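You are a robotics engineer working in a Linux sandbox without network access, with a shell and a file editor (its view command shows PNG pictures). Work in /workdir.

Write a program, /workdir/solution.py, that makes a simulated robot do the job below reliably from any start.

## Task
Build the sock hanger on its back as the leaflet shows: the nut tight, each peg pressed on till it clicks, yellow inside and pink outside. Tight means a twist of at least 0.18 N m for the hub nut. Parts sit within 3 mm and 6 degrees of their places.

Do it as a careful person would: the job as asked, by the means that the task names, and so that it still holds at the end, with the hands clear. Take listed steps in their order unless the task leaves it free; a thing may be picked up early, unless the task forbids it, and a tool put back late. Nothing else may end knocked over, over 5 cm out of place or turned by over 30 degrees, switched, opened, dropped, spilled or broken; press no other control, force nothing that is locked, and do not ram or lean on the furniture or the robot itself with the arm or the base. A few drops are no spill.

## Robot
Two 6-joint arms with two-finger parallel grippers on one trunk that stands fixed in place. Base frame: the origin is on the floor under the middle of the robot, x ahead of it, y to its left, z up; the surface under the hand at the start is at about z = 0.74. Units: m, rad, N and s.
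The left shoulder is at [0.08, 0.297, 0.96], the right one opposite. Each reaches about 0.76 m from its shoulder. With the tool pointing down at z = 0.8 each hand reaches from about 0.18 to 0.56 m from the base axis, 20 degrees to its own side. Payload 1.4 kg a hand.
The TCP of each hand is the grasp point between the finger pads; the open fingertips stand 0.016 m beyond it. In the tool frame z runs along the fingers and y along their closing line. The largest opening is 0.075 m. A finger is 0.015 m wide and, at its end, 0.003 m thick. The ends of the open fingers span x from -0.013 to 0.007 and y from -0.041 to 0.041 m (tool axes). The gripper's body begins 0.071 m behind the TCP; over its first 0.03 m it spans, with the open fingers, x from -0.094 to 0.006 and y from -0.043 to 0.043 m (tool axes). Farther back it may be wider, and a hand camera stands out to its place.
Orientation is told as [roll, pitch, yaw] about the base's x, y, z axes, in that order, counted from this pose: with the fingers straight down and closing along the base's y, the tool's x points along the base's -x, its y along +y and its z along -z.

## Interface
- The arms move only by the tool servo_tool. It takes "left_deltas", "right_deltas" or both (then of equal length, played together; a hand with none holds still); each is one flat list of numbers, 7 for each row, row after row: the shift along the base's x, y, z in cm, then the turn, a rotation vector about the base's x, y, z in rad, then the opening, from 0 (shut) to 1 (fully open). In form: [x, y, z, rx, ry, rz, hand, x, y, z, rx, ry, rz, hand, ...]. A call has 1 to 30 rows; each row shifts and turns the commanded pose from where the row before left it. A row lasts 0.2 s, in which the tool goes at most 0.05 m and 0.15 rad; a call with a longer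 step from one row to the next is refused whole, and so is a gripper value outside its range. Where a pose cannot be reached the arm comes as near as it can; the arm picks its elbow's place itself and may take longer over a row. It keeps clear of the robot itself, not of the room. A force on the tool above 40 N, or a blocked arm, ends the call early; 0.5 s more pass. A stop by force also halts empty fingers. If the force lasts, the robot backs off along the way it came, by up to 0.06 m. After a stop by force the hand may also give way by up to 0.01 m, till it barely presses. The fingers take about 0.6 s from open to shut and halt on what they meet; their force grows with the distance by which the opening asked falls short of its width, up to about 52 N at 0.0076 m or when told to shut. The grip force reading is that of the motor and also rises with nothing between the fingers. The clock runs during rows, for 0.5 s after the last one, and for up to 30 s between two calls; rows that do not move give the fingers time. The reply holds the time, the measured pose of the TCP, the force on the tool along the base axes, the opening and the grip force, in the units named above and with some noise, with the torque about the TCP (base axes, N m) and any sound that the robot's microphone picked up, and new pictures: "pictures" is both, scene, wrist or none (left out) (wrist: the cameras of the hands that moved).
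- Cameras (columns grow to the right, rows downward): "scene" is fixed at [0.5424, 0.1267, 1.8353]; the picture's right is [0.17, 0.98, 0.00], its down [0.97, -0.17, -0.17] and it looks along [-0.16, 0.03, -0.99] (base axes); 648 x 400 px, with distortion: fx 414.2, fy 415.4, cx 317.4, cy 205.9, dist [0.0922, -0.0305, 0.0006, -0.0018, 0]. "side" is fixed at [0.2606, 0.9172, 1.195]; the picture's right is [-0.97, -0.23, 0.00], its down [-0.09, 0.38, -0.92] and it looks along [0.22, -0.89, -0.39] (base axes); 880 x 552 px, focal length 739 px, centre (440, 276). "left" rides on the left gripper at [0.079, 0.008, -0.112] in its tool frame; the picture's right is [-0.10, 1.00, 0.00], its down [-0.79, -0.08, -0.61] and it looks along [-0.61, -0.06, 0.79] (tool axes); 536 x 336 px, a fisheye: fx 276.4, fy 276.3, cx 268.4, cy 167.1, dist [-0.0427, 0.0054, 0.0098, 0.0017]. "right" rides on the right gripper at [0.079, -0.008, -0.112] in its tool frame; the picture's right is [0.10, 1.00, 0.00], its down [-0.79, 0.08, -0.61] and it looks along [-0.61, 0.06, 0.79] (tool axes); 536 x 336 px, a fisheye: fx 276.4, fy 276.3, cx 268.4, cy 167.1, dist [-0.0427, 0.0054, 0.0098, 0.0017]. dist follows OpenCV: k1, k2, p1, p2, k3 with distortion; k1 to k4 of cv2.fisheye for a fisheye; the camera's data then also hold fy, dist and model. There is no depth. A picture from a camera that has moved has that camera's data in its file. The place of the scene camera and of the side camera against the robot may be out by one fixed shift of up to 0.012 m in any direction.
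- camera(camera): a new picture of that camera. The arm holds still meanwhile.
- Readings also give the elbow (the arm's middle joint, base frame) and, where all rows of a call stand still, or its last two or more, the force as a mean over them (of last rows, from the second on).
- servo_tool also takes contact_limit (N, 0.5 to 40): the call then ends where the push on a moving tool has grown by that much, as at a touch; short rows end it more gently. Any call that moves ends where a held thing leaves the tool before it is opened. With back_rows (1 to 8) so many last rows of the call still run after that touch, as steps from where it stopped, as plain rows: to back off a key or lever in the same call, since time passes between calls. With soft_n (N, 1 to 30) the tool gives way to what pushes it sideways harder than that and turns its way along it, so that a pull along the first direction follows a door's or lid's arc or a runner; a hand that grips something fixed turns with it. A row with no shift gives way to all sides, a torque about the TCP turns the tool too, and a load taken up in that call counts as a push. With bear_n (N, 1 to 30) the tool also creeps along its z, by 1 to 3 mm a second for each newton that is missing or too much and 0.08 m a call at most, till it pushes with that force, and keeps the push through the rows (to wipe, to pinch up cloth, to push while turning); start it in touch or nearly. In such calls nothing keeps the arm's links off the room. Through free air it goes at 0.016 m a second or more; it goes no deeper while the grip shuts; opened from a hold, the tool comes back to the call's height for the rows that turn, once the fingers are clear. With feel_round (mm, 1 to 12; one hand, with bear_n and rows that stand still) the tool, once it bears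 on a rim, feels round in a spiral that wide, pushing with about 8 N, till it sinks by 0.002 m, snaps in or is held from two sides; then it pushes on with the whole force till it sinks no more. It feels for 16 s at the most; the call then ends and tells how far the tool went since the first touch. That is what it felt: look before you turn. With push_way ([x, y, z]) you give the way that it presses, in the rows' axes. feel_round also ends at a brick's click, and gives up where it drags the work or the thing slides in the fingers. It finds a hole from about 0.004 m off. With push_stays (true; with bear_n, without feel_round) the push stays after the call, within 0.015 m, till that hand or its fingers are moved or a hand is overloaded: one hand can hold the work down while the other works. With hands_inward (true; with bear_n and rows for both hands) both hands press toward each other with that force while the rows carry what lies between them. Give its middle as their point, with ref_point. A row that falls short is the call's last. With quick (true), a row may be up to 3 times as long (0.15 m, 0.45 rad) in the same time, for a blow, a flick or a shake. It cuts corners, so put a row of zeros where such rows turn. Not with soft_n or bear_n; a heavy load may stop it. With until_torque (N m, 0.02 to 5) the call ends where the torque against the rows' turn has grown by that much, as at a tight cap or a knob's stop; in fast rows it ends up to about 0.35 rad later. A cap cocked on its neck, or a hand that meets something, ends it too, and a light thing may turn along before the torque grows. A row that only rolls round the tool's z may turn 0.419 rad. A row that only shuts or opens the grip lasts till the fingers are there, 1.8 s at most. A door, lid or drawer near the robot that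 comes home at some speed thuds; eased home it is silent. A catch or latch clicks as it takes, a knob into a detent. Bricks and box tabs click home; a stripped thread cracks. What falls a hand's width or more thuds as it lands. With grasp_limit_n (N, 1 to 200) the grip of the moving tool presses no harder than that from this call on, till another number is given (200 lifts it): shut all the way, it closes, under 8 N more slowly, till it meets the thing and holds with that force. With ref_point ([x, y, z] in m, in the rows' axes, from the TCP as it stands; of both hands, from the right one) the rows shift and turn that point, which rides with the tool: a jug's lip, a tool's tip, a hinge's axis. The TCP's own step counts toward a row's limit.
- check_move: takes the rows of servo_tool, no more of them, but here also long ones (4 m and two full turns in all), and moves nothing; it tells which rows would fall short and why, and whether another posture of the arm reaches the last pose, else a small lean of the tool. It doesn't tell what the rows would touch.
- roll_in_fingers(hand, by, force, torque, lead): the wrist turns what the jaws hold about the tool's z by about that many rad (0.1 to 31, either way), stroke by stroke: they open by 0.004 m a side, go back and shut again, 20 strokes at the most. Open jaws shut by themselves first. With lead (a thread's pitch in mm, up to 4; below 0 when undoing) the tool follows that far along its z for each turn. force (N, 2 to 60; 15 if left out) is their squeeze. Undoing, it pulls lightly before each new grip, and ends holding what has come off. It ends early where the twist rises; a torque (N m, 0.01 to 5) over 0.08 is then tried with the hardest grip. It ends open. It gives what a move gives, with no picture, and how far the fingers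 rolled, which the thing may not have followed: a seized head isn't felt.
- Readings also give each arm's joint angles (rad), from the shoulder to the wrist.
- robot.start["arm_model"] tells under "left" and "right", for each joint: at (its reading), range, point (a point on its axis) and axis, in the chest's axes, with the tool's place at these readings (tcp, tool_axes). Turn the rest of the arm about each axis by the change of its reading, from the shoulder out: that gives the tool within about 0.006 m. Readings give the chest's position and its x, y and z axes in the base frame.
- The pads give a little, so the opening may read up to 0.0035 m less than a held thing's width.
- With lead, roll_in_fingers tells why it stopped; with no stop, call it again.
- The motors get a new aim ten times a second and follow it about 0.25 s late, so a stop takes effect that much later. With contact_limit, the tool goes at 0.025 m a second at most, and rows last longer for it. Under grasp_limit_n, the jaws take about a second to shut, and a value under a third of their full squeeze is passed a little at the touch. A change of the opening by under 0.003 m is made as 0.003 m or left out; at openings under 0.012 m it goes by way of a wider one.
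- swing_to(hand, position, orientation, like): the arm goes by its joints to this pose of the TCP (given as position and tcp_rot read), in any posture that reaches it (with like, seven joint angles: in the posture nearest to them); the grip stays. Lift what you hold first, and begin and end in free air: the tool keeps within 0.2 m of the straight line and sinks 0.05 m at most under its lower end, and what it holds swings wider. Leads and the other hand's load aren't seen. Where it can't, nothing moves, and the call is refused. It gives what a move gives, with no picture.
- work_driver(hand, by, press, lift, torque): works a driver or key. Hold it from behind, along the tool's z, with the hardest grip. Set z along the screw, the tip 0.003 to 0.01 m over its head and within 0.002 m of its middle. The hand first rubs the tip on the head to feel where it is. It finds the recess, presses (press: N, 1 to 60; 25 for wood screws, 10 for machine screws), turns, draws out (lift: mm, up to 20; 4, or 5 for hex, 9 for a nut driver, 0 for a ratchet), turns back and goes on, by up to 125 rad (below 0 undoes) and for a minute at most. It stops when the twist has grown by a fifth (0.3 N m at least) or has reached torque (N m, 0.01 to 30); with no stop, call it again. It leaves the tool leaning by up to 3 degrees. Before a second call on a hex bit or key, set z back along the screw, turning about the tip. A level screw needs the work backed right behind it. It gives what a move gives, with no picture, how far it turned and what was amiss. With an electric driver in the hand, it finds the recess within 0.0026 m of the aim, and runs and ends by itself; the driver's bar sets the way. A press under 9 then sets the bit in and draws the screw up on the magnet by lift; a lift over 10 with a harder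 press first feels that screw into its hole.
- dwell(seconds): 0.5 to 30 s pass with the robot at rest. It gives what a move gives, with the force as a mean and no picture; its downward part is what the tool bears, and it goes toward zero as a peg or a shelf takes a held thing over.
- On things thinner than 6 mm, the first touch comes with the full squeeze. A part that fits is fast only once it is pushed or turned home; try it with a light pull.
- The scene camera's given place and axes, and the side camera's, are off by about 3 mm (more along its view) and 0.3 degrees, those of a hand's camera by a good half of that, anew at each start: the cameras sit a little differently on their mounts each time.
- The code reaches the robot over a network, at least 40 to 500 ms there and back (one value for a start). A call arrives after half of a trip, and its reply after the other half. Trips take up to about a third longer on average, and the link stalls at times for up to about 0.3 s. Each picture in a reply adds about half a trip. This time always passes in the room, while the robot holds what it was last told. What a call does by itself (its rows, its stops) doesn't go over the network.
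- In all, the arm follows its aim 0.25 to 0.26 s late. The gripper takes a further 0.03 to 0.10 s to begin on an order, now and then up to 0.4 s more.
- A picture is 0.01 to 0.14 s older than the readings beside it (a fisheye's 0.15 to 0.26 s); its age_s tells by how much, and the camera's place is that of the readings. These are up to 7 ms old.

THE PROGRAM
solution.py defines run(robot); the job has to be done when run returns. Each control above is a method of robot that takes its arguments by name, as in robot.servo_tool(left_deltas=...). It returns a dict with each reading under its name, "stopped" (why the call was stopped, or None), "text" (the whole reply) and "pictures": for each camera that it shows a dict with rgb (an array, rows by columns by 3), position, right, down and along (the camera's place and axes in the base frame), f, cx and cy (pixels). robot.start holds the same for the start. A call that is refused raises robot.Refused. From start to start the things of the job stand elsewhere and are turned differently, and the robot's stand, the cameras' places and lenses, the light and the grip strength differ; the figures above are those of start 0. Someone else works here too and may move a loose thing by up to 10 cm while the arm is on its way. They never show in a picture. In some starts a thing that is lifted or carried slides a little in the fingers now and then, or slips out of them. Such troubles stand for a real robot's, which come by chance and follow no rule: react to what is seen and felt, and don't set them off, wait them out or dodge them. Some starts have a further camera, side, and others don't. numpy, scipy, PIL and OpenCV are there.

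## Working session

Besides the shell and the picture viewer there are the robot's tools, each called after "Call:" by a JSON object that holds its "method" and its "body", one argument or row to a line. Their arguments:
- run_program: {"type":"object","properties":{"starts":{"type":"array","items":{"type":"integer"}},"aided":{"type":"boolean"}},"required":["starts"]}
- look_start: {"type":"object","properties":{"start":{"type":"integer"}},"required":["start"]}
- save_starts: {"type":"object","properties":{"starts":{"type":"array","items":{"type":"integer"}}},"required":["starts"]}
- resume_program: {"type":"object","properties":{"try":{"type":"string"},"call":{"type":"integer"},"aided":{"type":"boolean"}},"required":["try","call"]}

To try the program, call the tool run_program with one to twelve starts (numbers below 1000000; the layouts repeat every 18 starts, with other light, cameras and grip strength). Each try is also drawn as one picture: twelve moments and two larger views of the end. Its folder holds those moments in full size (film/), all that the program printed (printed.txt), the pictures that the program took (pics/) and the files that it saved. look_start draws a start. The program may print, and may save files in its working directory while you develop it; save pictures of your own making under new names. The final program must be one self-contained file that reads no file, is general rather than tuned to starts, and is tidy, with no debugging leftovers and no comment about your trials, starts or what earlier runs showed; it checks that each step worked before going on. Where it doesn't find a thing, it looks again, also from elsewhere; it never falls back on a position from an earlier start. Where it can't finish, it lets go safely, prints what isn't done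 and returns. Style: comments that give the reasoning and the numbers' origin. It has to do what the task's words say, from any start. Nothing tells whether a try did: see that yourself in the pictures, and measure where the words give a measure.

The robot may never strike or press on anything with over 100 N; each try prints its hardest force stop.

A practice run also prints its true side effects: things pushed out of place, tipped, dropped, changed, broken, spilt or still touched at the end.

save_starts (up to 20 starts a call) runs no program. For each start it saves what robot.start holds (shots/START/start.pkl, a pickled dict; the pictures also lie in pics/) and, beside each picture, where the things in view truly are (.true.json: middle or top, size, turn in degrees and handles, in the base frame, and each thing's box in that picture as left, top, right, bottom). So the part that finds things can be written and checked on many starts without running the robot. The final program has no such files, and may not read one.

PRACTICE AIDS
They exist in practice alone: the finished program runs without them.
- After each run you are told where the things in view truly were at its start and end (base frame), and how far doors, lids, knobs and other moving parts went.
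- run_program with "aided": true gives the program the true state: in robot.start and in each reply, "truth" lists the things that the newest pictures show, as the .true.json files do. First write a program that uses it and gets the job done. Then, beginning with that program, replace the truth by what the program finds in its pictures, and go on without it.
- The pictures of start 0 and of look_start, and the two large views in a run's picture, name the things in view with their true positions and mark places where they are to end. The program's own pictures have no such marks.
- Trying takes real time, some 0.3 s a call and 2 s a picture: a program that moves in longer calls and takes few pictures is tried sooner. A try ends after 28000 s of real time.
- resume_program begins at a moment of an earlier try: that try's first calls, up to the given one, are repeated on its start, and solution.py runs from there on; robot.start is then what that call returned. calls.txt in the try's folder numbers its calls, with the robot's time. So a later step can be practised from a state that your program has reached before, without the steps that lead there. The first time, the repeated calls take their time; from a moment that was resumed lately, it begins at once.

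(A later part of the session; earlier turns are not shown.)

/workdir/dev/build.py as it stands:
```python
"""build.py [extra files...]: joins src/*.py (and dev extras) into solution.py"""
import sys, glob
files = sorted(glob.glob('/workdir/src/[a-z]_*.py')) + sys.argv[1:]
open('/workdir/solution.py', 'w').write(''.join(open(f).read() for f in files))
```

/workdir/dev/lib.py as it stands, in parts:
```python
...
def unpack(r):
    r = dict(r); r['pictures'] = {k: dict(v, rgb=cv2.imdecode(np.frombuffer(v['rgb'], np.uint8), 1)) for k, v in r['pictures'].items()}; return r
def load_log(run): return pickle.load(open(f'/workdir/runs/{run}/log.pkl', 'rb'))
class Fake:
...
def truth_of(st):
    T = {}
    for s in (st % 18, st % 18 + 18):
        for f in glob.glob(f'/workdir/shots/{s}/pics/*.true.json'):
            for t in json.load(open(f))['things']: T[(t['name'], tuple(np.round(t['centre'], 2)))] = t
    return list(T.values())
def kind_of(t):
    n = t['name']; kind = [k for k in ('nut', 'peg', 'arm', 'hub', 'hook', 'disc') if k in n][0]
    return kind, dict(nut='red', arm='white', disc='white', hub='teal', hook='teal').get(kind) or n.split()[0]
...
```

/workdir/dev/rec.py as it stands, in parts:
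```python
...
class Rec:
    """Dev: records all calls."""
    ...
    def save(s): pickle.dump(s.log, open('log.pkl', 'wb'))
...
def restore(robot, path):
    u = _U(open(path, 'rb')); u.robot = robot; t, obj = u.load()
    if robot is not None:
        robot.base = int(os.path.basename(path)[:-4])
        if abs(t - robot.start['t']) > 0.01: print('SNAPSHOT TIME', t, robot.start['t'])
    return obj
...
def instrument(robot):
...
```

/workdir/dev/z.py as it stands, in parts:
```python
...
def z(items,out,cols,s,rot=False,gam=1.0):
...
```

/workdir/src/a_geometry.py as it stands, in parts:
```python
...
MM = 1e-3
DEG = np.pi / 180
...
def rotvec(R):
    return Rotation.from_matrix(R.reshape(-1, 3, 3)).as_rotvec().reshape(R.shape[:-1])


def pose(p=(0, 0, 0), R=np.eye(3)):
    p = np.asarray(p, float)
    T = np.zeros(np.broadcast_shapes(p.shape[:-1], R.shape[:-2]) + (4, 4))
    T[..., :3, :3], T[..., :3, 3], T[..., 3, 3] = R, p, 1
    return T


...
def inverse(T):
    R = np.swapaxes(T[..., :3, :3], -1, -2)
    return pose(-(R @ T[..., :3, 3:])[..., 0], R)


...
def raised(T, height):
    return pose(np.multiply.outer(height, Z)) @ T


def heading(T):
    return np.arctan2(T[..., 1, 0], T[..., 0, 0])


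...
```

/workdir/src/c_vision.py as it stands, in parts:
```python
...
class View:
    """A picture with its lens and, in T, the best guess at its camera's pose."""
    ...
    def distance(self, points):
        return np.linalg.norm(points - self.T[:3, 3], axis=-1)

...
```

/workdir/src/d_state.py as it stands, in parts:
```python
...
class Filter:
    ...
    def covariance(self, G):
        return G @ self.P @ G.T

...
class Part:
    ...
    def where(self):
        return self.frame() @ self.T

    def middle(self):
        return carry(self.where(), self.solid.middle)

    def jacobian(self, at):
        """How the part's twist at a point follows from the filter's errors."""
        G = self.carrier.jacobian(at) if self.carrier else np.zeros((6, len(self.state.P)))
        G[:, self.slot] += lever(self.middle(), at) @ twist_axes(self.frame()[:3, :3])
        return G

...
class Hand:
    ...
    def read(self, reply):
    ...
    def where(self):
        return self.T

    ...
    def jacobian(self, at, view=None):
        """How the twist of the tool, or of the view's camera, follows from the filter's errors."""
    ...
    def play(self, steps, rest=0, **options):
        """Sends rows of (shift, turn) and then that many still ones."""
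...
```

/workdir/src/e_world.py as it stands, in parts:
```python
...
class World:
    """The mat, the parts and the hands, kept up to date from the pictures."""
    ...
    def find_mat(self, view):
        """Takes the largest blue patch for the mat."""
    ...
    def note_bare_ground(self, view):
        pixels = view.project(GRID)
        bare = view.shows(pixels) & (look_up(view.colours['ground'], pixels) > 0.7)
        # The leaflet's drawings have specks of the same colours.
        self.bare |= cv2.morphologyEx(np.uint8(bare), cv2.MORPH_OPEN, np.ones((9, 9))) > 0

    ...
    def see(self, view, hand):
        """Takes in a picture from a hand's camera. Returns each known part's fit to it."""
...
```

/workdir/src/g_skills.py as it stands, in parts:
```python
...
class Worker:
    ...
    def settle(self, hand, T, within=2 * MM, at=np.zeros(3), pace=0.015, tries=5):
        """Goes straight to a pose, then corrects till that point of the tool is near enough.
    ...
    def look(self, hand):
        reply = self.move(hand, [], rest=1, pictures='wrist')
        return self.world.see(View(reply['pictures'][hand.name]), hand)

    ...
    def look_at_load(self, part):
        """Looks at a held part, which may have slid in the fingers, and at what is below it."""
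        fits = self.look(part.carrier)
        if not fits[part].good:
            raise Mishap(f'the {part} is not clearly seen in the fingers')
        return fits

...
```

```bash
cd /workdir; ls start0 start0/pics; cat runs/013_start0/printed.txt; cat runs/013_start0/trace.txt | tail -30; cat shots/0/pics/*scene*.true.json 2>/dev/null | head -c 3000; ls shots/0 shots/0/pics; cat dev/lib.py dev/z.py dev/mont.py
```

```text
start0:
pics

start0/pics:
000_left.json
000_left.png
000_right.json
000_right.png
000_scene.json
000_scene.png
000_side.json
000_side.png
stop at 77
(0, 0) [ 0.08 -0.5  12.65] f 0.2 | [-2.08 -1.49  6.76] f -0.4 | [-2.12 -1.08  2.95] f 4.9
(1, 0) [ 0.92 -0.25 12.58] f -2.6 | [0.83 0.72 8.15] f 1.5 | [0.86 1.2  5.05] f 11.0
(-1, 0) [-2.23  0.9  13.3 ] f 0.7 | [-0.84  0.65  7.61] f 1.0 | [-0.77  0.14  4.41] f 11.6
(0, 1) [ 0.19  0.86 12.47] f -1.5 | [ 0.11 -1.1   9.05] f 0.2 | [-0.05 -0.44  4.86] f 10.0
(0, -1) [-0.22 -1.08 13.36] f 0.7 | [ 0.25 -0.7   8.68] f 1.1 | [-0.12 -0.27  5.08] f 8.0
(2, 0) [ 2.   -0.55 13.55] f 0.6 | [2.73 0.28 7.87] f -0.1 | [ 2.28 -0.3   4.56] f 9.4
(-2, 0) [-2.46 -0.63 13.45] f -0.6 | [-1.61  0.3   8.58] f 1.6 | [-1.02  0.02  4.66] f 10.3
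(0, 2) [-0.14  1.58 13.18] f 0.2 | [-1.09  1.46  6.76] f 0.4 | [-0.97  1.23  5.13] f 10.0
(0, -2) [-0.58 -2.52 13.07] f 0.2 | [ 0.61 -2.23  7.35] f 0.0 | [ 1.28 -2.91  4.11] f 10.4
[31 t77] put_down white arm [ 291.83 -137.16  740.  ] yaw 85 tilt 0
[33 t79]   see right 0.4s warm*:0.4/0.78 warm:1.0/0.86 ypeg:0.4/0.85 ppeg:0.1/0.59 thook:0.2/0.58 missing 17 []
[40 t87]   see right 0.4s warm:1.0/0.87 warm:1.0/0.87 ypeg:0.5/0.79 missing 17 []
[40 t87] look_at [0.43 0.12 0.77] 0.21
[43 t98]   see left 3.1s warm:0.2/0.92 thub:1.0/0.62 warm:0.8/0.68 warm:0.9/0.70 ypeg:0.4/0.20 thook:1.0/0.70 ppeg:0.9/0.79 ypeg:0.4/0.64 ppeg:1.0/0.77 ypeg:0.2/0.58 rnut:1.0/0.84 missing 17 []
[43 t98] take teal hub left cost 0.3 at [432.31 115.95 747.02] yaw -5 tilt 0 lean 9 w 16 to [444.07  37.31 747.  ] yaw 0 tilt 0
[45 t103]   see left 2.5s warm:0.1/0.77 warm:0.5/0.71 thub:0.8/0.59 warm:0.8/0.80 warm:0.9/0.68 ypeg:1.0/0.71 wdisc:0.5/0.87 ppeg:0.8/0.81 missing 17 []
[45 t103] look_at [0.51 0.13 0.77] 0.21
[47 t108]   see left 2.5s warm:0.3/0.70 thub:1.0/0.59 warm:0.4/0.58 ppeg:0.3/0.64 thook:1.0/0.61 ppeg:0.2/0.42 wdisc:1.0/0.89 rnut:1.0/0.73 missing 17 []
[47 t108] take teal hub left cost 0.3 at [505.83 133.4  747.04] yaw -4 tilt 0 lean 9 w 16 to [444.07  37.31 747.  ] yaw 0 tilt 0
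[49 t113]   see left 4.0s thub:1.0/0.61 warm:0.7/0.74 warm:0.7/0.14 thook:0.8/0.66 wdisc:0.6/0.83 ypeg:0.5/0.93 ppeg:1.0/0.65 missing 16 []
[52 t120]   see left 0.6s warm:0.2/0.63 thub:0.8/0.62 warm:0.7/0.73 thook:0.6/0.63 wdisc:0.3/0.89 ypeg:0.3/0.87 ppeg:1.0/0.59 missing 16 []
[55 t124] put_down teal hub [444.07  37.31 747.  ] yaw 0 tilt 0
[57 t126]   see left 0.9s thub*:0.7/0.61 warm:0.3/0.56 warm:1.0/0.75 thook:0.6/0.70 ypeg:1.0/0.62 ppeg:1.0/0.68 ppeg:1.0/0.35 ypeg:1.0/0.78 missing 16 []
[64 t135]   see left 0.9s thub:1.0/0.64 warm:0.3/0.81 warm:0.8/0.75 ypeg:1.0/0.62 ppeg:0.8/0.69 ppeg:1.0/0.35 ypeg:1.0/0.71 missing 16 []
[64 t135] look_at [0.34 0.23 0.76] 0.21
[66 t140]   see left 2.7s warm:0.8/0.96 warm:0.9/0.82 warm:0.5/0.58 thub:0.8/0.69 ypeg:1.0/0.54 ppeg:1.0/0.76 ppeg:0.6/0.68 ypeg:0.8/0.72 missing 16 []
[66 t140] take white arm left cost 0.5 at [404.04 215.01 743.01] yaw 169 tilt 7 lean 9 w 13 to [424.72  57.54 747.01] yaw 134 tilt 0
[68 t144]   see left 3.8s warm:0.8/0.96 warm:0.4/0.69 warm:0.3/0.54 ypeg:1.0/0.75 thub:0.4/0.78 ppeg:0.9/0.82 ppeg:1.0/0.87 ypeg:0.6/0.79 rnut:1.0/0.85 missing 16 []
[71 t151]   see left 3.3s warm:0.8/0.89 warm:0.6/0.74 ypeg:1.0/0.80 warm:0.1/0.53 thub:0.4/0.67 ppeg:0.5/0.87 ppeg:1.0/0.84 ypeg:0.5/0.87 rnut:0.8/0.82 missing 16 []
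[77 t162]   see left 1.7s warm*:0.5/0.90 thub:0.8/0.63 warm:1.0/0.76 warm:0.7/0.68 ypeg:0.6/0.71 ppeg:0.2/0.52 ppeg:0.2/0.45 missing 16 []
[88 t178]   see left 1.6s warm*:0.4/0.91 thub:0.8/0.62 warm:1.0/0.79 warm:0.8/0.69 ypeg:0.6/0.66 ppeg:0.3/0.47 ppeg:0.2/0.33 missing 16 []
[100 t195]   see left 1.4s warm*:0.5/0.90 thub:0.8/0.64 warm:1.0/0.76 warm:0.8/0.69 ypeg:0.6/0.70 ppeg:0.3/0.41 ppeg:0.2/0.32 missing 16 []
[112 t211]   see left 1.7s warm*:0.5/0.87 thub:0.8/0.64 warm:1.0/0.80 warm:0.8/0.70 ypeg:0.7/0.68 ppeg:0.3/0.52 ppeg:0.2/0.40 missing 16 []
[123 t227]   see left 1.2s warm*:0.4/0.88 thub:0.8/0.62 warm:1.0/0.79 warm:0.7/0.68 ypeg:0.6/0.69 ppeg:0.2/0.86 ppeg:0.2/0.44 missing 16 []
[131 t241]   see left 1.5s warm*:0.5/0.90 thub:0.8/0.63 warm:1.0/0.82 warm:0.8/0.70 ypeg:0.6/0.69 ppeg:0.3/0.46 ppeg:0.2/0.40 missing 16 []
[143 t257]   see left 1.3s warm*:0.5/0.89 thub:0.8/0.67 warm:1.0/0.80 warm:0.8/0.68 ypeg:0.6/0.69 ppeg:0.3/0.55 ppeg:0.2/0.50 missing 16 []
[155 t273]   see left 1.5s warm*:0.5/0.89 thub:0.8/0.65 warm:1.0/0.78 warm:0.7/0.69 ypeg:0.6/0.64 ppeg:0.2/0.51 ppeg:0.2/0.33 missing 16 []
[167 t290]   see left 1.5s warm*:0.4/0.90 thub:0.8/0.63 warm:1.0/0.79 warm:0.8/0.69 ypeg:0.6/0.68 ppeg:0.3/0.43 ppeg:0.2/0.33 missing 16 []
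[179 t307]   see left 1.7s warm*:0.5/0.86 thub:0.8/0.65 warm:1.0/0.78 warm:0.8/0.69 ypeg:0.6/0.72 ppeg:0.3/0.50 ppeg:0.2/0.39 missing 16 []
{"time_s": 0.0, "things": [{"name": "hanger hub", "centre": [0.435, 0.118, 0.766], "size": [0.088, 0.086, 0.039], "yaw": -95.0, "tilt": 0, "foot_top_z": [0.747, 0.786], "box": [290, 217, 324, 252]}, {"name": "hanger arm", "centre": [0.343, 0.228, 0.759], "size": [0.142, 0.013, 0.024], "yaw": 167.0, "tilt": 0, "foot_top_z": [0.747, 0.771], "box": [338, 195, 344, 220]}, {"name": "hanger arm", "centre": [0.424, 0.275, 0.759], "size": [0.142, 0.013, 0.024], "yaw": 0.0, "tilt": 0, "foot_top_z": [0.747, 0.771], "box": [358, 194, 373, 247]}, {"name": "hanger arm", "centre": [0.402, -0.036, 0.759], "size": [0.142, 0.013, 0.024], "yaw": 103.0, "tilt": 0, "foot_top_z": [0.747, 0.771], "box": [219, 219, 273, 245]}, {"name": "hanger arm", "centre": [0.424, -0.125, 0.759], "size": [0.142, 0.013, 0.024], "yaw": 0.0, "tilt": 0, "foot_top_z": [0.747, 0.771], "box": [206, 219, 219, 275]}, {"name": "hanger hook", "centre": [0.556, -0.16, 0.755], "size": [0.102, 0.059, 0.016], "yaw": 73.0, "tilt": 0, "foot_top_z": [0.747, 0.763], "box": [183, 290, 226, 315]}, {"name": "clamp disc", "centre": [0.647, 0.386, 0.746], "size": [0.072, 0.072, 0.013], "yaw": -11.0, "tilt": 0, "foot_top_z": [0.74, 0.753], "box": [410, 285, 439, 314]}, {"name": "hub nut", "centre": [0.544, 0.386, 0.754], "size": [0.026, 0.026, 0.014], "yaw": -84.0, "tilt": 0, "foot_top_z": [0.747, 0.761], "box": [411, 253, 423, 263]}, {"name": "yellow hanger peg", "centre": [0.42, 0.385, 0.78], "size": [0.019, 0.012, 0.067], "yaw": -90.0, "tilt": 0, "foot_top_z": [0.747, 0.814], "box": [402, 205, 413, 214]}, {"name": "yellow hanger peg", "centre": [0.48, 0.445, 0.78], "size": [0.019, 0.012, 0.067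], "yaw": -90.0, "tilt": 0, "foot_top_z": [0.747, 0.814], "box": [430, 225, 443, 232]}, {"name": "yellow hanger peg", "centre": [0.42, -0.185, 0.78], "size": [0.019, 0.012, 0.067], "yaw": -90.0, "tilt": 0, "foot_top_z": [0.747, 0.814], "box": [179, 245, 193, 252]}, {"name": "yellow hanger peg", "centre": [0.48, -0.245, 0.78], "size": [0.019, 0.012, 0.067], "yaw": -90.0, "tilt": 0, "foot_top_z": [0.747, 0.814], "box": [156, 274, 172, 280]}, {"name": "pink hanger peg", "centre": [0.48, 0.385, 0.78], "size": [0.019, 0.012, 0.067], "yaw": -90.0, "tilt": 0, "foot_top_z": [0.747, 0.814], "box": [407, 229, 418, 236]}, {"name": "pink hanger peg", "centre": [0.42, 0.445, 0.78], "size": [0.019, 0.012, 0.067], "yaw": -90.0, "tilt": 0, "foot_top_z": [0.747, 0.814], "box": [425, 201, 437, 210]}, {"name": "pink hanger peg", "centre": [0.48, -0.185, 0.78], "size": [0.019, 0.012, 0.067], "yaw": -90.0, "tilt": 0, "foot_top_z": [0.747, 0.814], "box": [183, 270, 195, 276]}, {"name": "pink hanger peg", "centre": [0.42, -0.245, 0.78], "size": [0.019, 0.012, 0.067], "yaw": -90.0, "tilt": 0, "foot_top_z": [0.747, 0.814], "box": [154, 250, 169, 256]}]}shots/0:
pics
start.pkl

shots/0/pics:
000_left.json
000_left.png
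000_left.true.json
000_right.json
000_right.png
000_right.true.json
000_scene.json
000_scene.png
000_scene.true.json
000_side.json
000_side.png
000_side.true.json
import glob, pickle, json, sys, time
for _f in sorted(glob.glob('/workdir/src/[a-z]_*.py')): exec(compile(open(_f).read(), _f, 'exec'))
exec(compile(open('/workdir/dev/rec.py').read(), 'rec.py', 'exec'))
def unpack(r):
    r = dict(r); r['pictures'] = {k: dict(v, rgb=cv2.imdecode(np.frombuffer(v['rgb'], np.uint8), 1)) for k, v in r['pictures'].items()}; return r
def load_log(run): return pickle.load(open(f'/workdir/runs/{run}/log.pkl', 'rb'))
class Fake:
    def __init__(s, start): s.start = start
def truth_of(st):
    T = {}
    for s in (st % 18, st % 18 + 18):
        for f in glob.glob(f'/workdir/shots/{s}/pics/*.true.json'):
            for t in json.load(open(f))['things']: T[(t['name'], tuple(np.round(t['centre'], 2)))] = t
    return list(T.values())
def kind_of(t):
    n = t['name']; kind = [k for k in ('nut', 'peg', 'arm', 'hub', 'hook', 'disc') if k in n][0]
    return kind, dict(nut='red', arm='white', disc='white', hub='teal', hook='teal').get(kind) or n.split()[0]
def pose_of(t):
    kind = kind_of(t)[0]; R = turn(Z, (t['yaw'] + (90 if kind == 'hub' else 0)) * DEG)
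    return pose([*t['centre'][:2], t['foot_top_z'][0]]) @ R @ pose(-SOLIDS[kind].middle * [1, 1, 0])
def sheet(ims, cols, out='/workdir/v/m1.png'):
    ims = list(ims) + [ims[0] * 0] * (-len(ims) % cols)
    cv2.imwrite(out, np.vstack([np.hstack(ims[i:i + cols]) for i in range(0, len(ims), cols)])[..., ::-1])
import sys
from PIL import Image
import numpy as np
def z(items,out,cols,s,rot=False,gam=1.0):
    ims=[]
    for f,c in items:
        i=Image.open(f).convert('RGB').crop(c)
        if gam!=1: i=Image.fromarray((255*(np.array(i)/255)**gam).astype('uint8'))
        i=i.resize((int(i.width*s),int(i.height*s)),Image.BICUBIC)
        ims.append(i.rotate(180) if rot else i)
    w=max(i.width for i in ims); h=max(i.height for i in ims)
    W=Image.new('RGB',(w*min(cols,len(ims)),h*((len(ims)+cols-1)//cols)))
    for k,i in enumerate(ims): W.paste(i,((k%cols)*w,(k//cols)*h))
    W.save(out)
import sys
from PIL import Image, ImageDraw
def mont(files, out, cols=3, scale=1, crop=None):
    ims=[Image.open(f).convert('RGB') for f in files]
    if crop: ims=[i.crop(crop) for i in ims]
    ims=[i.resize((int(i.width*scale),int(i.height*scale)),Image.LANCZOS) for i in ims]
    w=max(i.width for i in ims); h=max(i.height for i in ims)
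    W=Image.new('RGB',(w*min(cols,len(ims)),h*((len(ims)+cols-1)//cols)))
    for k,i in enumerate(ims):
        ImageDraw.Draw(i).text((2,2),str(files[k]).split('/')[-1],fill=(255,255,0))
        W.paste(i,((k%cols)*w,(k//cols)*h))
    W.save(out)
if __name__=='__main__':
    import argparse
    a=argparse.ArgumentParser(); a.add_argument('files',nargs='+'); a.add_argument('-o',default='v/a.png'); a.add_argument('-c',type=int,default=3); a.add_argument('-s',type=float,default=1); a.add_argument('-k',default=None)
    a=a.parse_args(); mont(a.files,a.o,a.c,a.s,tuple(map(int,a.k.split(','))) if a.k else None)
```

View /workdir/start0/pics/000_side.png

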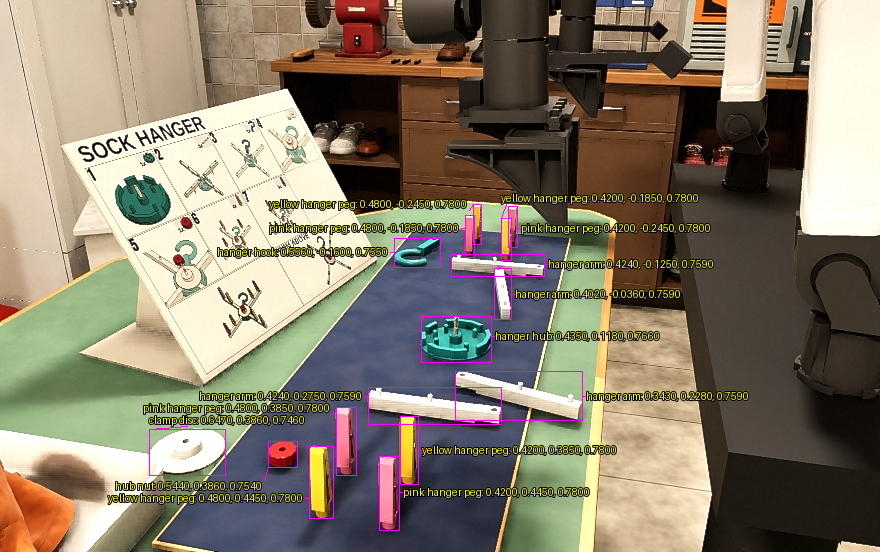

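```bash
cd /workdir; cat > dev/main2.py <<'EOF'

def run(robot):
    robot = Rec(robot); say = instrument(robot)
    job, part, carrier, seat = restore(robot, '/workdir/runs/013_start0/snap/77.pkl')
    hand = part.carrier
    def tool(height, off=(0, 0)): return raised(carrier.where() @ seat @ pose(np.r_[off, 0] * MM), height) @ inverse(part.T)
    def rel():
        d = inverse(carrier.where() @ seat) @ part.where(); return f'{d[:3, 3] / MM} {rotvec(d[:3, :3]) / DEG} f {hand.force}'
    def truth():
        ts = robot.last.get('truth', [])
        ts = ts['things'] if isinstance(ts, dict) else ts
        for p in (part, carrier):
            c = [t for t in ts if p.kind in t['name'] and 'nut' not in t['name']]
            if c:
                t = min(c, key=lambda t: np.linalg.norm(t['centre'] - p.middle()))
                print('      ', p, 'true', np.array(t['centre']) * 1000, t['yaw'], t['tilt'], 'est', p.middle() * 1000, f'{heading(p.where()) / DEG:.1f}')
    try:
        back = hand.T
        for off in ((0, 0), (2, 2), (-2, -2)):
            job.settle(hand, tool(0.05), 3 * MM); job.look(hand); truth()
            job.settle(hand, tool(0.013, off), 0.8 * MM, part.T[:3, 3], tries=4); print(off, rel())
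            t0 = robot.last['t']
            r = hand.play([], rest=3, bear_n=8, feel_round=5)
            print('   ', r['t'] - t0, rel()); print('   ', r['text'][:600] if off == (0, 0) else r['stopped'], [ (k, r[k]) for k in r if not k.startswith(('left', 'right', 'chest', 'text', 'pic', 'truth'))])
            job.look(hand); print('look', rel()); truth()
            job.settle(hand, raised(hand.T, 0.045), 8 * MM, pace=0.005)
            job.settle(hand, back, 8 * MM); job.look_at_load(part)
    except Exception: traceback.print_exc()
    finally: robot.save()
EOF
python dev/build.py dev/rec.py dev/main2.py
```

```text
(no output)
```

Call:
{"method": "resume_program", "body": {
  "try": "013_start0",
  "call": 77,
  "aided": true
}}

```text
start 0: the program ran to its end; ended at 270 s after 34 calls; force stops 0; side effects: socks arm0 is still touched; picture: runs/014_start0/film.png
truly, at the start (base frame, m): hanger hub middle [0.435, 0.118, 0.766], turned -95.0 degrees; hanger arm middle [0.343, 0.228, 0.759], turned 167.0 degrees; hanger arm middle [0.424, 0.275, 0.759], turned 0.0 degrees; hanger arm middle [0.402, -0.036, 0.759], turned 103.0 degrees; hanger arm middle [0.424, -0.125, 0.759], turned 0.0 degrees; hanger hook middle [0.556, -0.16, 0.755], turned 73.0 degrees; clamp disc middle [0.647, 0.386, 0.746], turned -11.0 degrees; hub nut middle [0.544, 0.386, 0.754], turned -84.0 degrees; yellow hanger peg middle [0.42, 0.385, 0.78], turned -90.0 degrees; yellow hanger peg middle [0.48, 0.445, 0.78], turned -90.0 degrees; yellow hanger peg middle [0.42, -0.185, 0.78], turned -90.0 degrees; yellow hanger peg middle [0.48, -0.245, 0.78], turned -90.0 degrees; pink hanger peg middle [0.48, 0.385, 0.78], turned -90.0 degrees; pink hanger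 peg middle [0.42, 0.445, 0.78], turned -90.0 degrees; pink hanger peg middle [0.48, -0.185, 0.78], turned -90.0 degrees; pink hanger peg middle [0.42, -0.245, 0.78], turned -90.0 degrees
truly, at the end (base frame, m): hanger hub middle [0.433, 0.051, 0.766], turned -86.0 degrees; hanger arm middle [0.429, 0.058, 0.807], turned 135.0 degrees; hanger arm middle [0.424, 0.275, 0.759], turned 0.0 degrees; hanger arm middle [0.298, -0.07, 0.752], turned 86.0 degrees; hanger arm middle [0.424, -0.125, 0.759], turned 0.0 degrees; hanger hook middle [0.556, -0.16, 0.755], turned 73.0 degrees; clamp disc middle [0.647, 0.386, 0.746], turned -11.0 degrees; hub nut middle [0.544, 0.386, 0.754], turned -84.0 degrees; yellow hanger peg middle [0.42, 0.385, 0.78], turned -90.0 degrees; yellow hanger peg middle [0.48, 0.445, 0.78], turned -90.0 degrees; yellow hanger peg middle [0.42, -0.185, 0.78], turned -90.0 degrees; yellow hanger peg middle [0.48, -0.245, 0.78], turned -90.0 degrees; pink hanger peg middle [0.48, 0.385, 0.78], turned -90.0 degrees; pink hanger peg middle [0.42, 0.445, 0.78], turned -90.0 degrees; pink hanger peg middle [0.48, -0.185, 0.78], turned -90.0 degrees; pink hanger peg middle [0.42, -0.245, 0.78], turned -90.0 degrees
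 107. 810.] 134.0 3 est [381.41 102.22 810.09] 134.5
       teal hub true [447.  40. 766.] -91.0 0 est [443.94  37.92 766.21] -0.3
(0, 0) [-2.04 -0.6  13.66] [0.05 0.29 0.11] f [-2.8  0.1 -0.5]
    18.0 [-1.07 -1.88 -0.97] [0.49 2.32 0.71] f [-0.45  0.23  9.79]
    t: 188.5
left_position: [0.3858, 0.0859, 0.7668]
left_tcp_rot: [-0.005, -0.243, -0.756]
left_wrist_force: [1.5, -4.4, 12.5]
left_mean force: [-0.45, 0.23, 9.79]
left_torque: [0.24, 0.22, 0.05]
left_width: 0.0118
left_gripper_force: 52.4
left_joint angles: [0.581, 0.649, 0.0, 1.845, 0.408, 1.524, -0.171]
left_elbow: [0.21, 0.2011, 1.17]
right_position: [0.2644, -0.5731, 0.9968]
right_tcp_rot: [0.012, 0.006, -0.871]
right_wrist_force: [-0.1, 0.5, 0.6]
right_mean force: [-0.09, -0.03, -0.06]
right_torque: [-0.01, 0.0, 0.0]
right_width: 0.0747
right_gripper_force: 0.1
right_joint angles: [-0.927,  [('stopped', None), ('t', 188.5), ('the left tool went since the first touch', [-0.0002, -0.0004, -0.0037])]
look [-0.54 -2.3  -5.19] [ 0.65 -2.7   0.64] f [ 0.97 -4.03 12.34]
       white arm true [383. 104. 759.] 135.0 1 est [381.91 103.17 756.7 ] 135.3
       teal hub true [448.  39. 766.] -90.0 0 est [443.96  37.95 766.23] -0.3
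       white arm true [364. 123. 810.] 135.0 1 est [363.88 118.66 808.82] 135.1
       teal hub true [432.  55. 766.] -90.0 0 est [429.05  53.31 766.3 ] 0.6
(2, 2) [ 1.88  2.27 13.3 ] [ 0.03 -0.09 -0.11] f [-0.8  0.9  0.9]
    17.599999999999994 [-4.42  3.42  7.7 ] [-1.94  6.03  0.83] f [-1.33  1.03 10.18]
    None [('stopped', None), ('t', 224.7), ('the left tool went since the first touch', [0.0017, -0.0033, -0.0043])]
look [-5.33  2.03  7.93] [-2.04  6.02  1.2 ] f [ 3.21 -0.38 12.69]
       white arm true [365. 118. 764.] 137.0 6 est [364.57 111.41 760.08] 136.7
       teal hub true [434.  53. 766.] -89.0 0 est [429.1   53.31 766.31] 0.6
       white arm true [362. 122. 812.] 135.0 2 est [362.4  118.19 808.47] 135.3
       teal hub true [432.  53. 766.] -86.0 0 est [428.98  53.02 766.29] 1.0
(-2, -2) [-2.6  -1.89 13.9 ] [-0.07 -0.2  -0.13] f [-0.4  1.   0.7]
    17.599999999999994 [-8.17 -1.23  5.53] [-1.7   1.28  0.58] f [-1.41  1.09  9.78]
    None [('stopped', None), ('t', 260.5), ('the left tool went since the first touch', [0.002, -0.0028, -0.0031])]
look [-8.95 -2.27  6.44] [-1.81  1.42  0.86] f [-1.33  1.79  9.07]
       white arm true [371. 117. 767.] 137.0 4 est [370.32 111.05 763.74] 136.8
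       teal hub true [433.  52. 766.] -86.0 0 est [429.    53.03 766.31] 1.0
```

```bash
cd /workdir; python dev/mont.py runs/013_start0/ov/0066.jpg runs/013_start0/ov/0068.jpg runs/013_start0/ov/0071.jpg runs/013_start0/ov/0077.jpg -c 2 -s 0.9 -o v/a.png; ls runs/014_start0/ov
```

```text
0080.jpg
0086.jpg
0090.jpg
0092.jpg
0095.jpg
0099.jpg
0101.jpg
0107.jpg
0111.jpg
```

View /workdir/v/a.png

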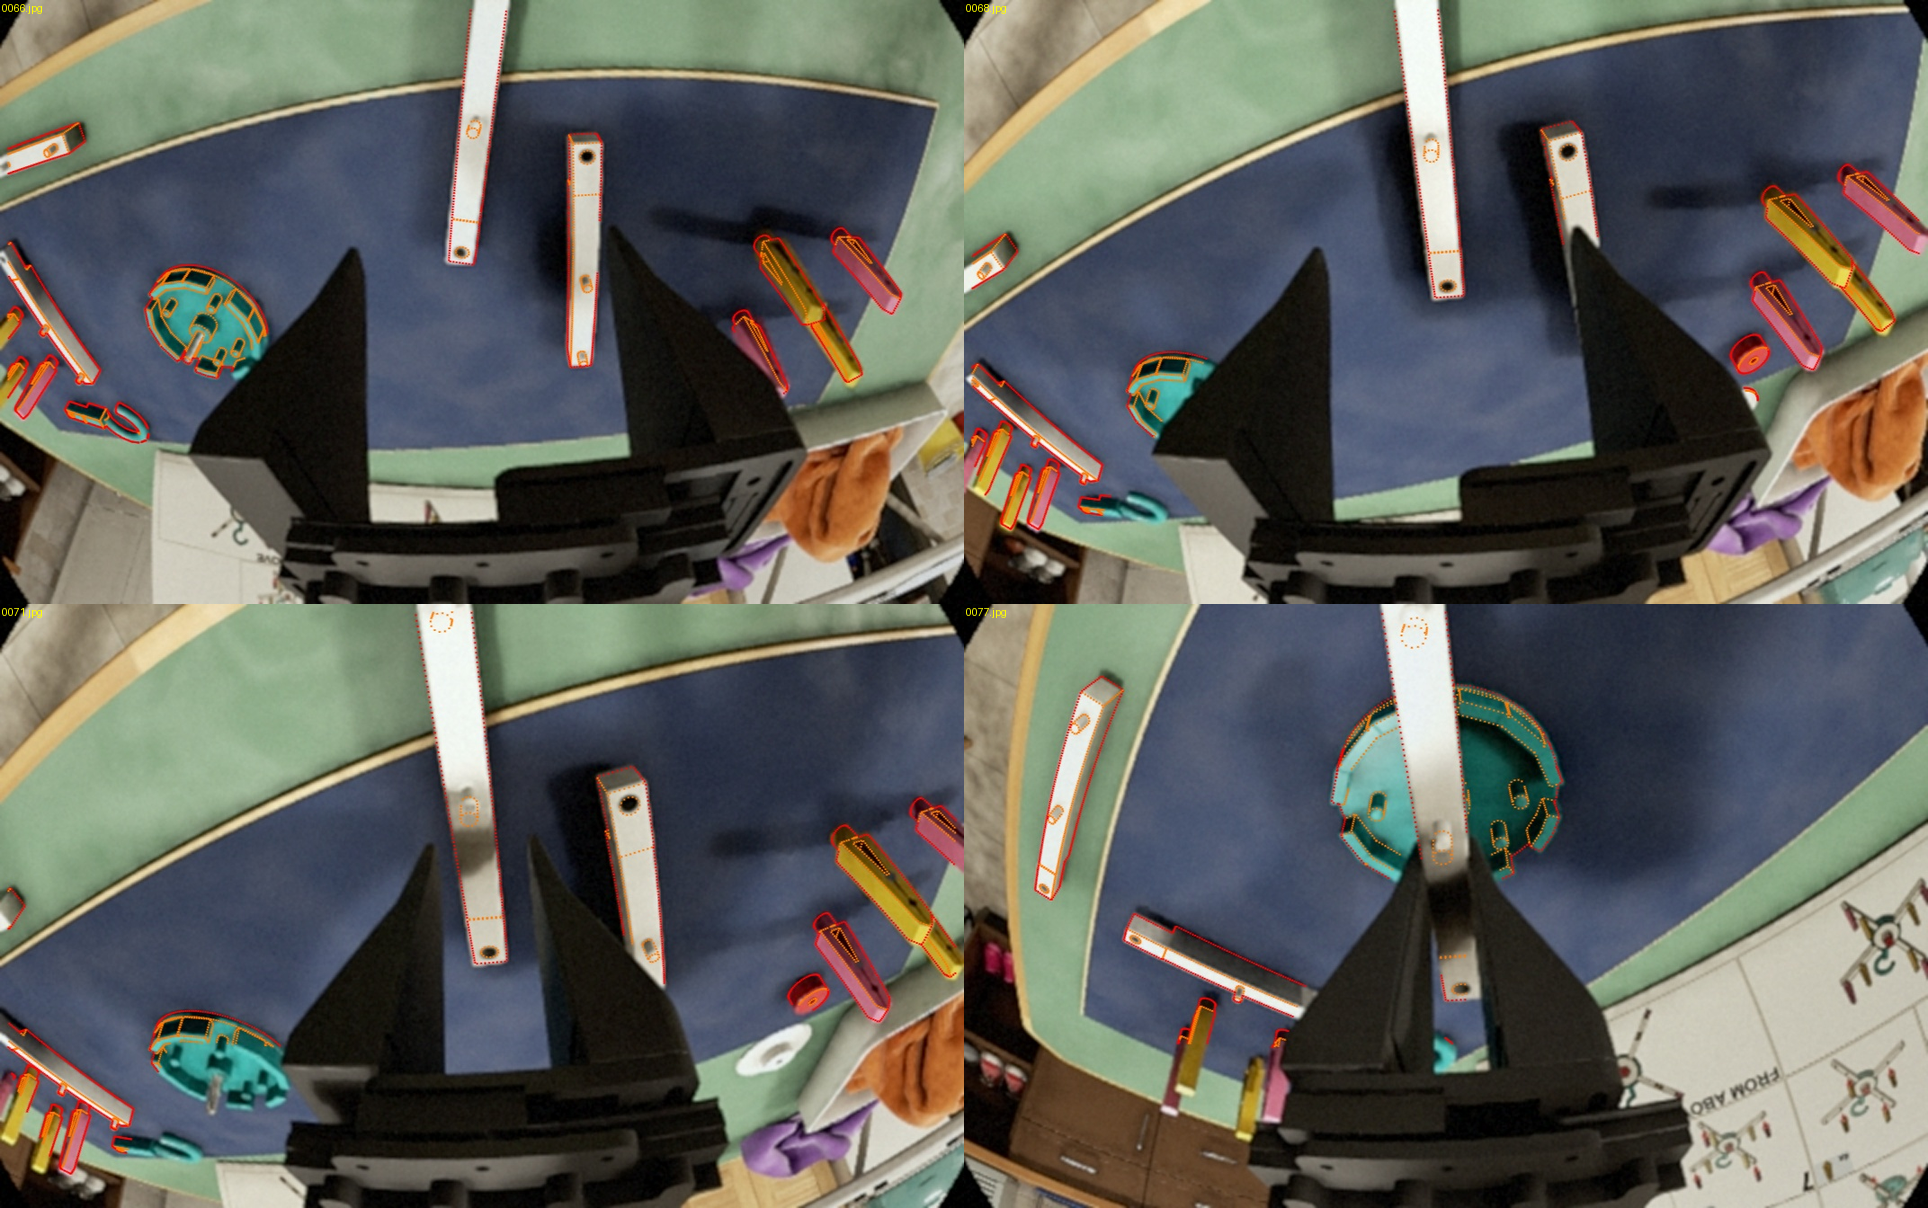

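```bash
cd /workdir; cat dev/t_survey.py; cat > /tmp/a.py <<'EOF'
exec(open('/workdir/dev/lib.py').read())
for st in range(18):
    T = truth_of(st)
    print(st, len(T), [(kind_of(t)[0], t['centre'][:2], t['yaw'], t['tilt'], t['foot_top_z']) for t in T if t['tilt'] > 0 or (kind_of(t)[0]=='arm' and t['foot_top_z'][1]-t['foot_top_z'][0] < 0.02)])
EOF
python /tmp/a.py
```

```text
from lib import *
def survey(run, show=False):
    st = int(run.split('start')[1]); log = load_log(run); w = World(Fake(unpack(log[0][2]))); ims = []
    t0 = time.time()
    for name, kw, r in log[1:]:
        r = unpack(r)
        if 'scene' in r['pictures']: v = View(r['pictures']['scene']); assert w.find_mat(v); w.note_bare_ground(v); continue
        for h in w.hands:
            if h.name + '_deltas' in kw: h.read(r)
            if h.name in r['pictures']:
                v = View(r['pictures'][h.name]); fits = w.see(v, h)
                if show:
                    ims.append(overlay(w, v, h, 1.5)[:380]); print(h.name, ' '.join(f'{p.kind}:{f.seen:.1f}/{f.support:.2f}' for p, f in fits.items() if f.seen > 0))
    tr = truth_of(st); out = []; d = []
    for t in tr:
        c = [p for p in w.known() if (p.kind, p.colour) == kind_of(t)]
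        p = min(c, key=lambda p: np.linalg.norm(p.middle() - t['centre']), default=None)
        if p is None or np.linalg.norm(p.middle() - t['centre']) > 0.03: out.append(f"MISSING {t['name']} {t['centre']}"); continue
        d.append((p, t, (p.middle() - t['centre']) / MM))
    m = np.median([x[2] for x in d], 0)
    for p, t, e in d:
        dy = wrap(heading(p.where()) - heading(pose_of(t))) / DEG
        if p.kind == 'peg': dy = wrap(2 * dy * DEG) / 2 / DEG
        if p.kind in ('disc', 'nut'): dy = 0
        dt = tilt(p.where()) / DEG - t['tilt']
        if np.abs(e - m).max() > 3.5 or abs(dy) > (8 if p.kind == 'peg' else 3) or abs(dt) > 4: out.append(f"{p} d={e - m} yaw {dy:.0f} tilt {tilt(p.where()) / DEG:.0f}/{t['tilt']}")
    out += [f'FALSE {p} {p.middle()}' for p in w.known() if p not in [x[0] for x in d]]
    print(run, f'{time.time() - t0:.0f}s', len(w.known()), 'shift', m, *out, sep=' | ')
    if show: sheet(ims, 2)
    return w
if __name__ == '__main__':
    for run in sys.argv[1:]: survey(run if 'start' in run else '007_start' + run, len(sys.argv) == 2)
0 16 []
1 16 []
2 16 [('hook', [0.576, -0.265], -171.0, 8, [0.736, 0.768]), ('disc', [0.588, 0.273], 152.0, 6, [0.739, 0.762])]
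3 16 []
4 16 [('arm', [0.356, 0.156], -85.0, 90, [0.74, 0.753]), ('disc', [0.687, 0.292], 166.0, 6, [0.739, 0.761]), ('nut', [0.465, 0.417], 29.0, 36, [0.734, 0.767])]
5 16 []
6 16 []
7 16 []
8 16 [('nut', [0.443, 0.367], -17.0, 36, [0.735, 0.766])]
9 16 [('arm', [0.225, -0.01], -123.0, 9, [0.74, 0.778])]
10 16 [('nut', [0.47, 0.466], -120.0, 43, [0.734, 0.768])]
11 16 [('arm', [0.274, 0.105], -128.0, 8, [0.74, 0.778])]
12 16 [('nut', [0.49, 0.469], 93.0, 30, [0.736, 0.763])]
13 16 [('arm', [0.227, 0.133], -160.0, 6, [0.74, 0.779])]
14 16 []
15 16 [('arm', [0.27, 0.006], 124.0, 8, [0.74, 0.777])]
16 16 []
17 16 []
```

```bash
cd /workdir; cat > dev/t_arm.py <<'EOF'
from lib import *
run = '013_start0'
log = load_log(run); w = World(Fake(unpack(log[0][2])))
learn = World._learn
def L(s, view, hand, part, fit):
    tgt = part.kind == 'arm' and np.linalg.norm(part.middle()[:2] - [0.343, 0.228]) < 0.02
    if tgt: a = part.where()
    learn(s, view, hand, part, fit)
    if tgt:
        T = part.where(); sd = np.sqrt(np.diag(s.state.covariance(part.jacobian(T[:3, 3]))))
        print(n, f'seen {fit.seen:.1f} sup {fit.support:.2f} d {view.distance(part.middle()):.2f}', 'fit', fit.T[:3, 3] / MM, f'{np.arcsin(fit.T[2,0]) / DEG:.1f}', 'now', T[:3, 3] / MM, f'pitch {np.arcsin(T[2,0]) / DEG:.1f} roll {np.arcsin(T[2,1]) / DEG:.1f} yaw {heading(T) / DEG:.1f}', sd[:3] / MM, sd[3:] / DEG)
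World._learn = L
for n, (name, kw, r) in enumerate(log[:72]):
    if n == 0: continue
    r = unpack(r)
    if 'scene' in r['pictures']: v = View(r['pictures']['scene']); assert w.find_mat(v); w.note_bare_ground(v); continue
    for h in w.hands:
        if h.name + '_deltas' in kw: h.read(r)
        if h.name in r['pictures'] and (n < 24 or n > 63):
            v = View(r['pictures'][h.name]); fits = w.see(v, h)
EOF
cd dev; python t_arm.py; python - <<'EOF'
from z import z
z([('/workdir/runs/013_start0/ov/0071.jpg',(380,0,780,450)),('/workdir/runs/013_start0/ov/0066.jpg',(440,0,840,450))],'/workdir/v/a.png',2,2)
EOF
```

```text
5 seen 0.9 sup 0.76 d 0.33 fit [283.14 243.57 746.09] 0.7 now [282.48 244.66 749.36] pitch 0.5 roll 86.5 yaw -12.9 [3.67 3.85 3.88] [2.88 1.8  0.99]
11 seen 0.9 sup 0.87 d 0.30 fit [404.03 213.25 740.42] 8.1 now [404.46 213.21 741.16] pitch 8.1 roll -10.4 yaw 168.7 [2.16 2.04 1.93] [2.42 1.2  0.65]
18 seen 0.8 sup 0.54 d 0.42 fit [405.72 214.94 742.3 ] 5.0 now [405.81 214.79 740.15] pitch 6.9 roll -9.0 yaw 168.9 [1.36 1.39 1.28] [2.21 0.86 0.57]
20 seen 1.0 sup 0.80 d 0.38 fit [405.53 215.41 743.28] 3.7 now [406.63 214.86 740.9 ] pitch 5.2 roll -7.7 yaw 169.4 [1.26 1.2  1.1 ] [1.77 0.65 0.5 ]
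22 seen 0.5 sup 0.91 d 0.33 fit [403.39 216.72 744.3 ] 3.6 now [405.85 215.42 742.59] pitch 4.6 roll -6.6 yaw 169.7 [1.17 1.14 0.9 ] [1.5  0.55 0.47]
66 seen 0.8 sup 0.96 d 0.22 fit [403.66 213.98 741.96] 3.8 now [405.11 214.86 742.44] pitch 3.9 roll -5.7 yaw 168.6 [1.08 1.04 0.73] [1.18 0.46 0.34]
68 seen 0.8 sup 0.96 d 0.18 fit [404.7  213.44 742.58] 3.4 now [405.12 214.33 742.55] pitch 3.5 roll -5.6 yaw 168.1 [1.04 0.98 0.62] [1.09 0.4  0.28]
71 seen 0.8 sup 0.89 d 0.15 fit [405.62 213.21 742.62] 3.2 now [405.27 214.18 742.48] pitch 3.3 roll -5.2 yaw 167.8 [0.97 0.92 0.54] [0.99 0.34 0.24]
```

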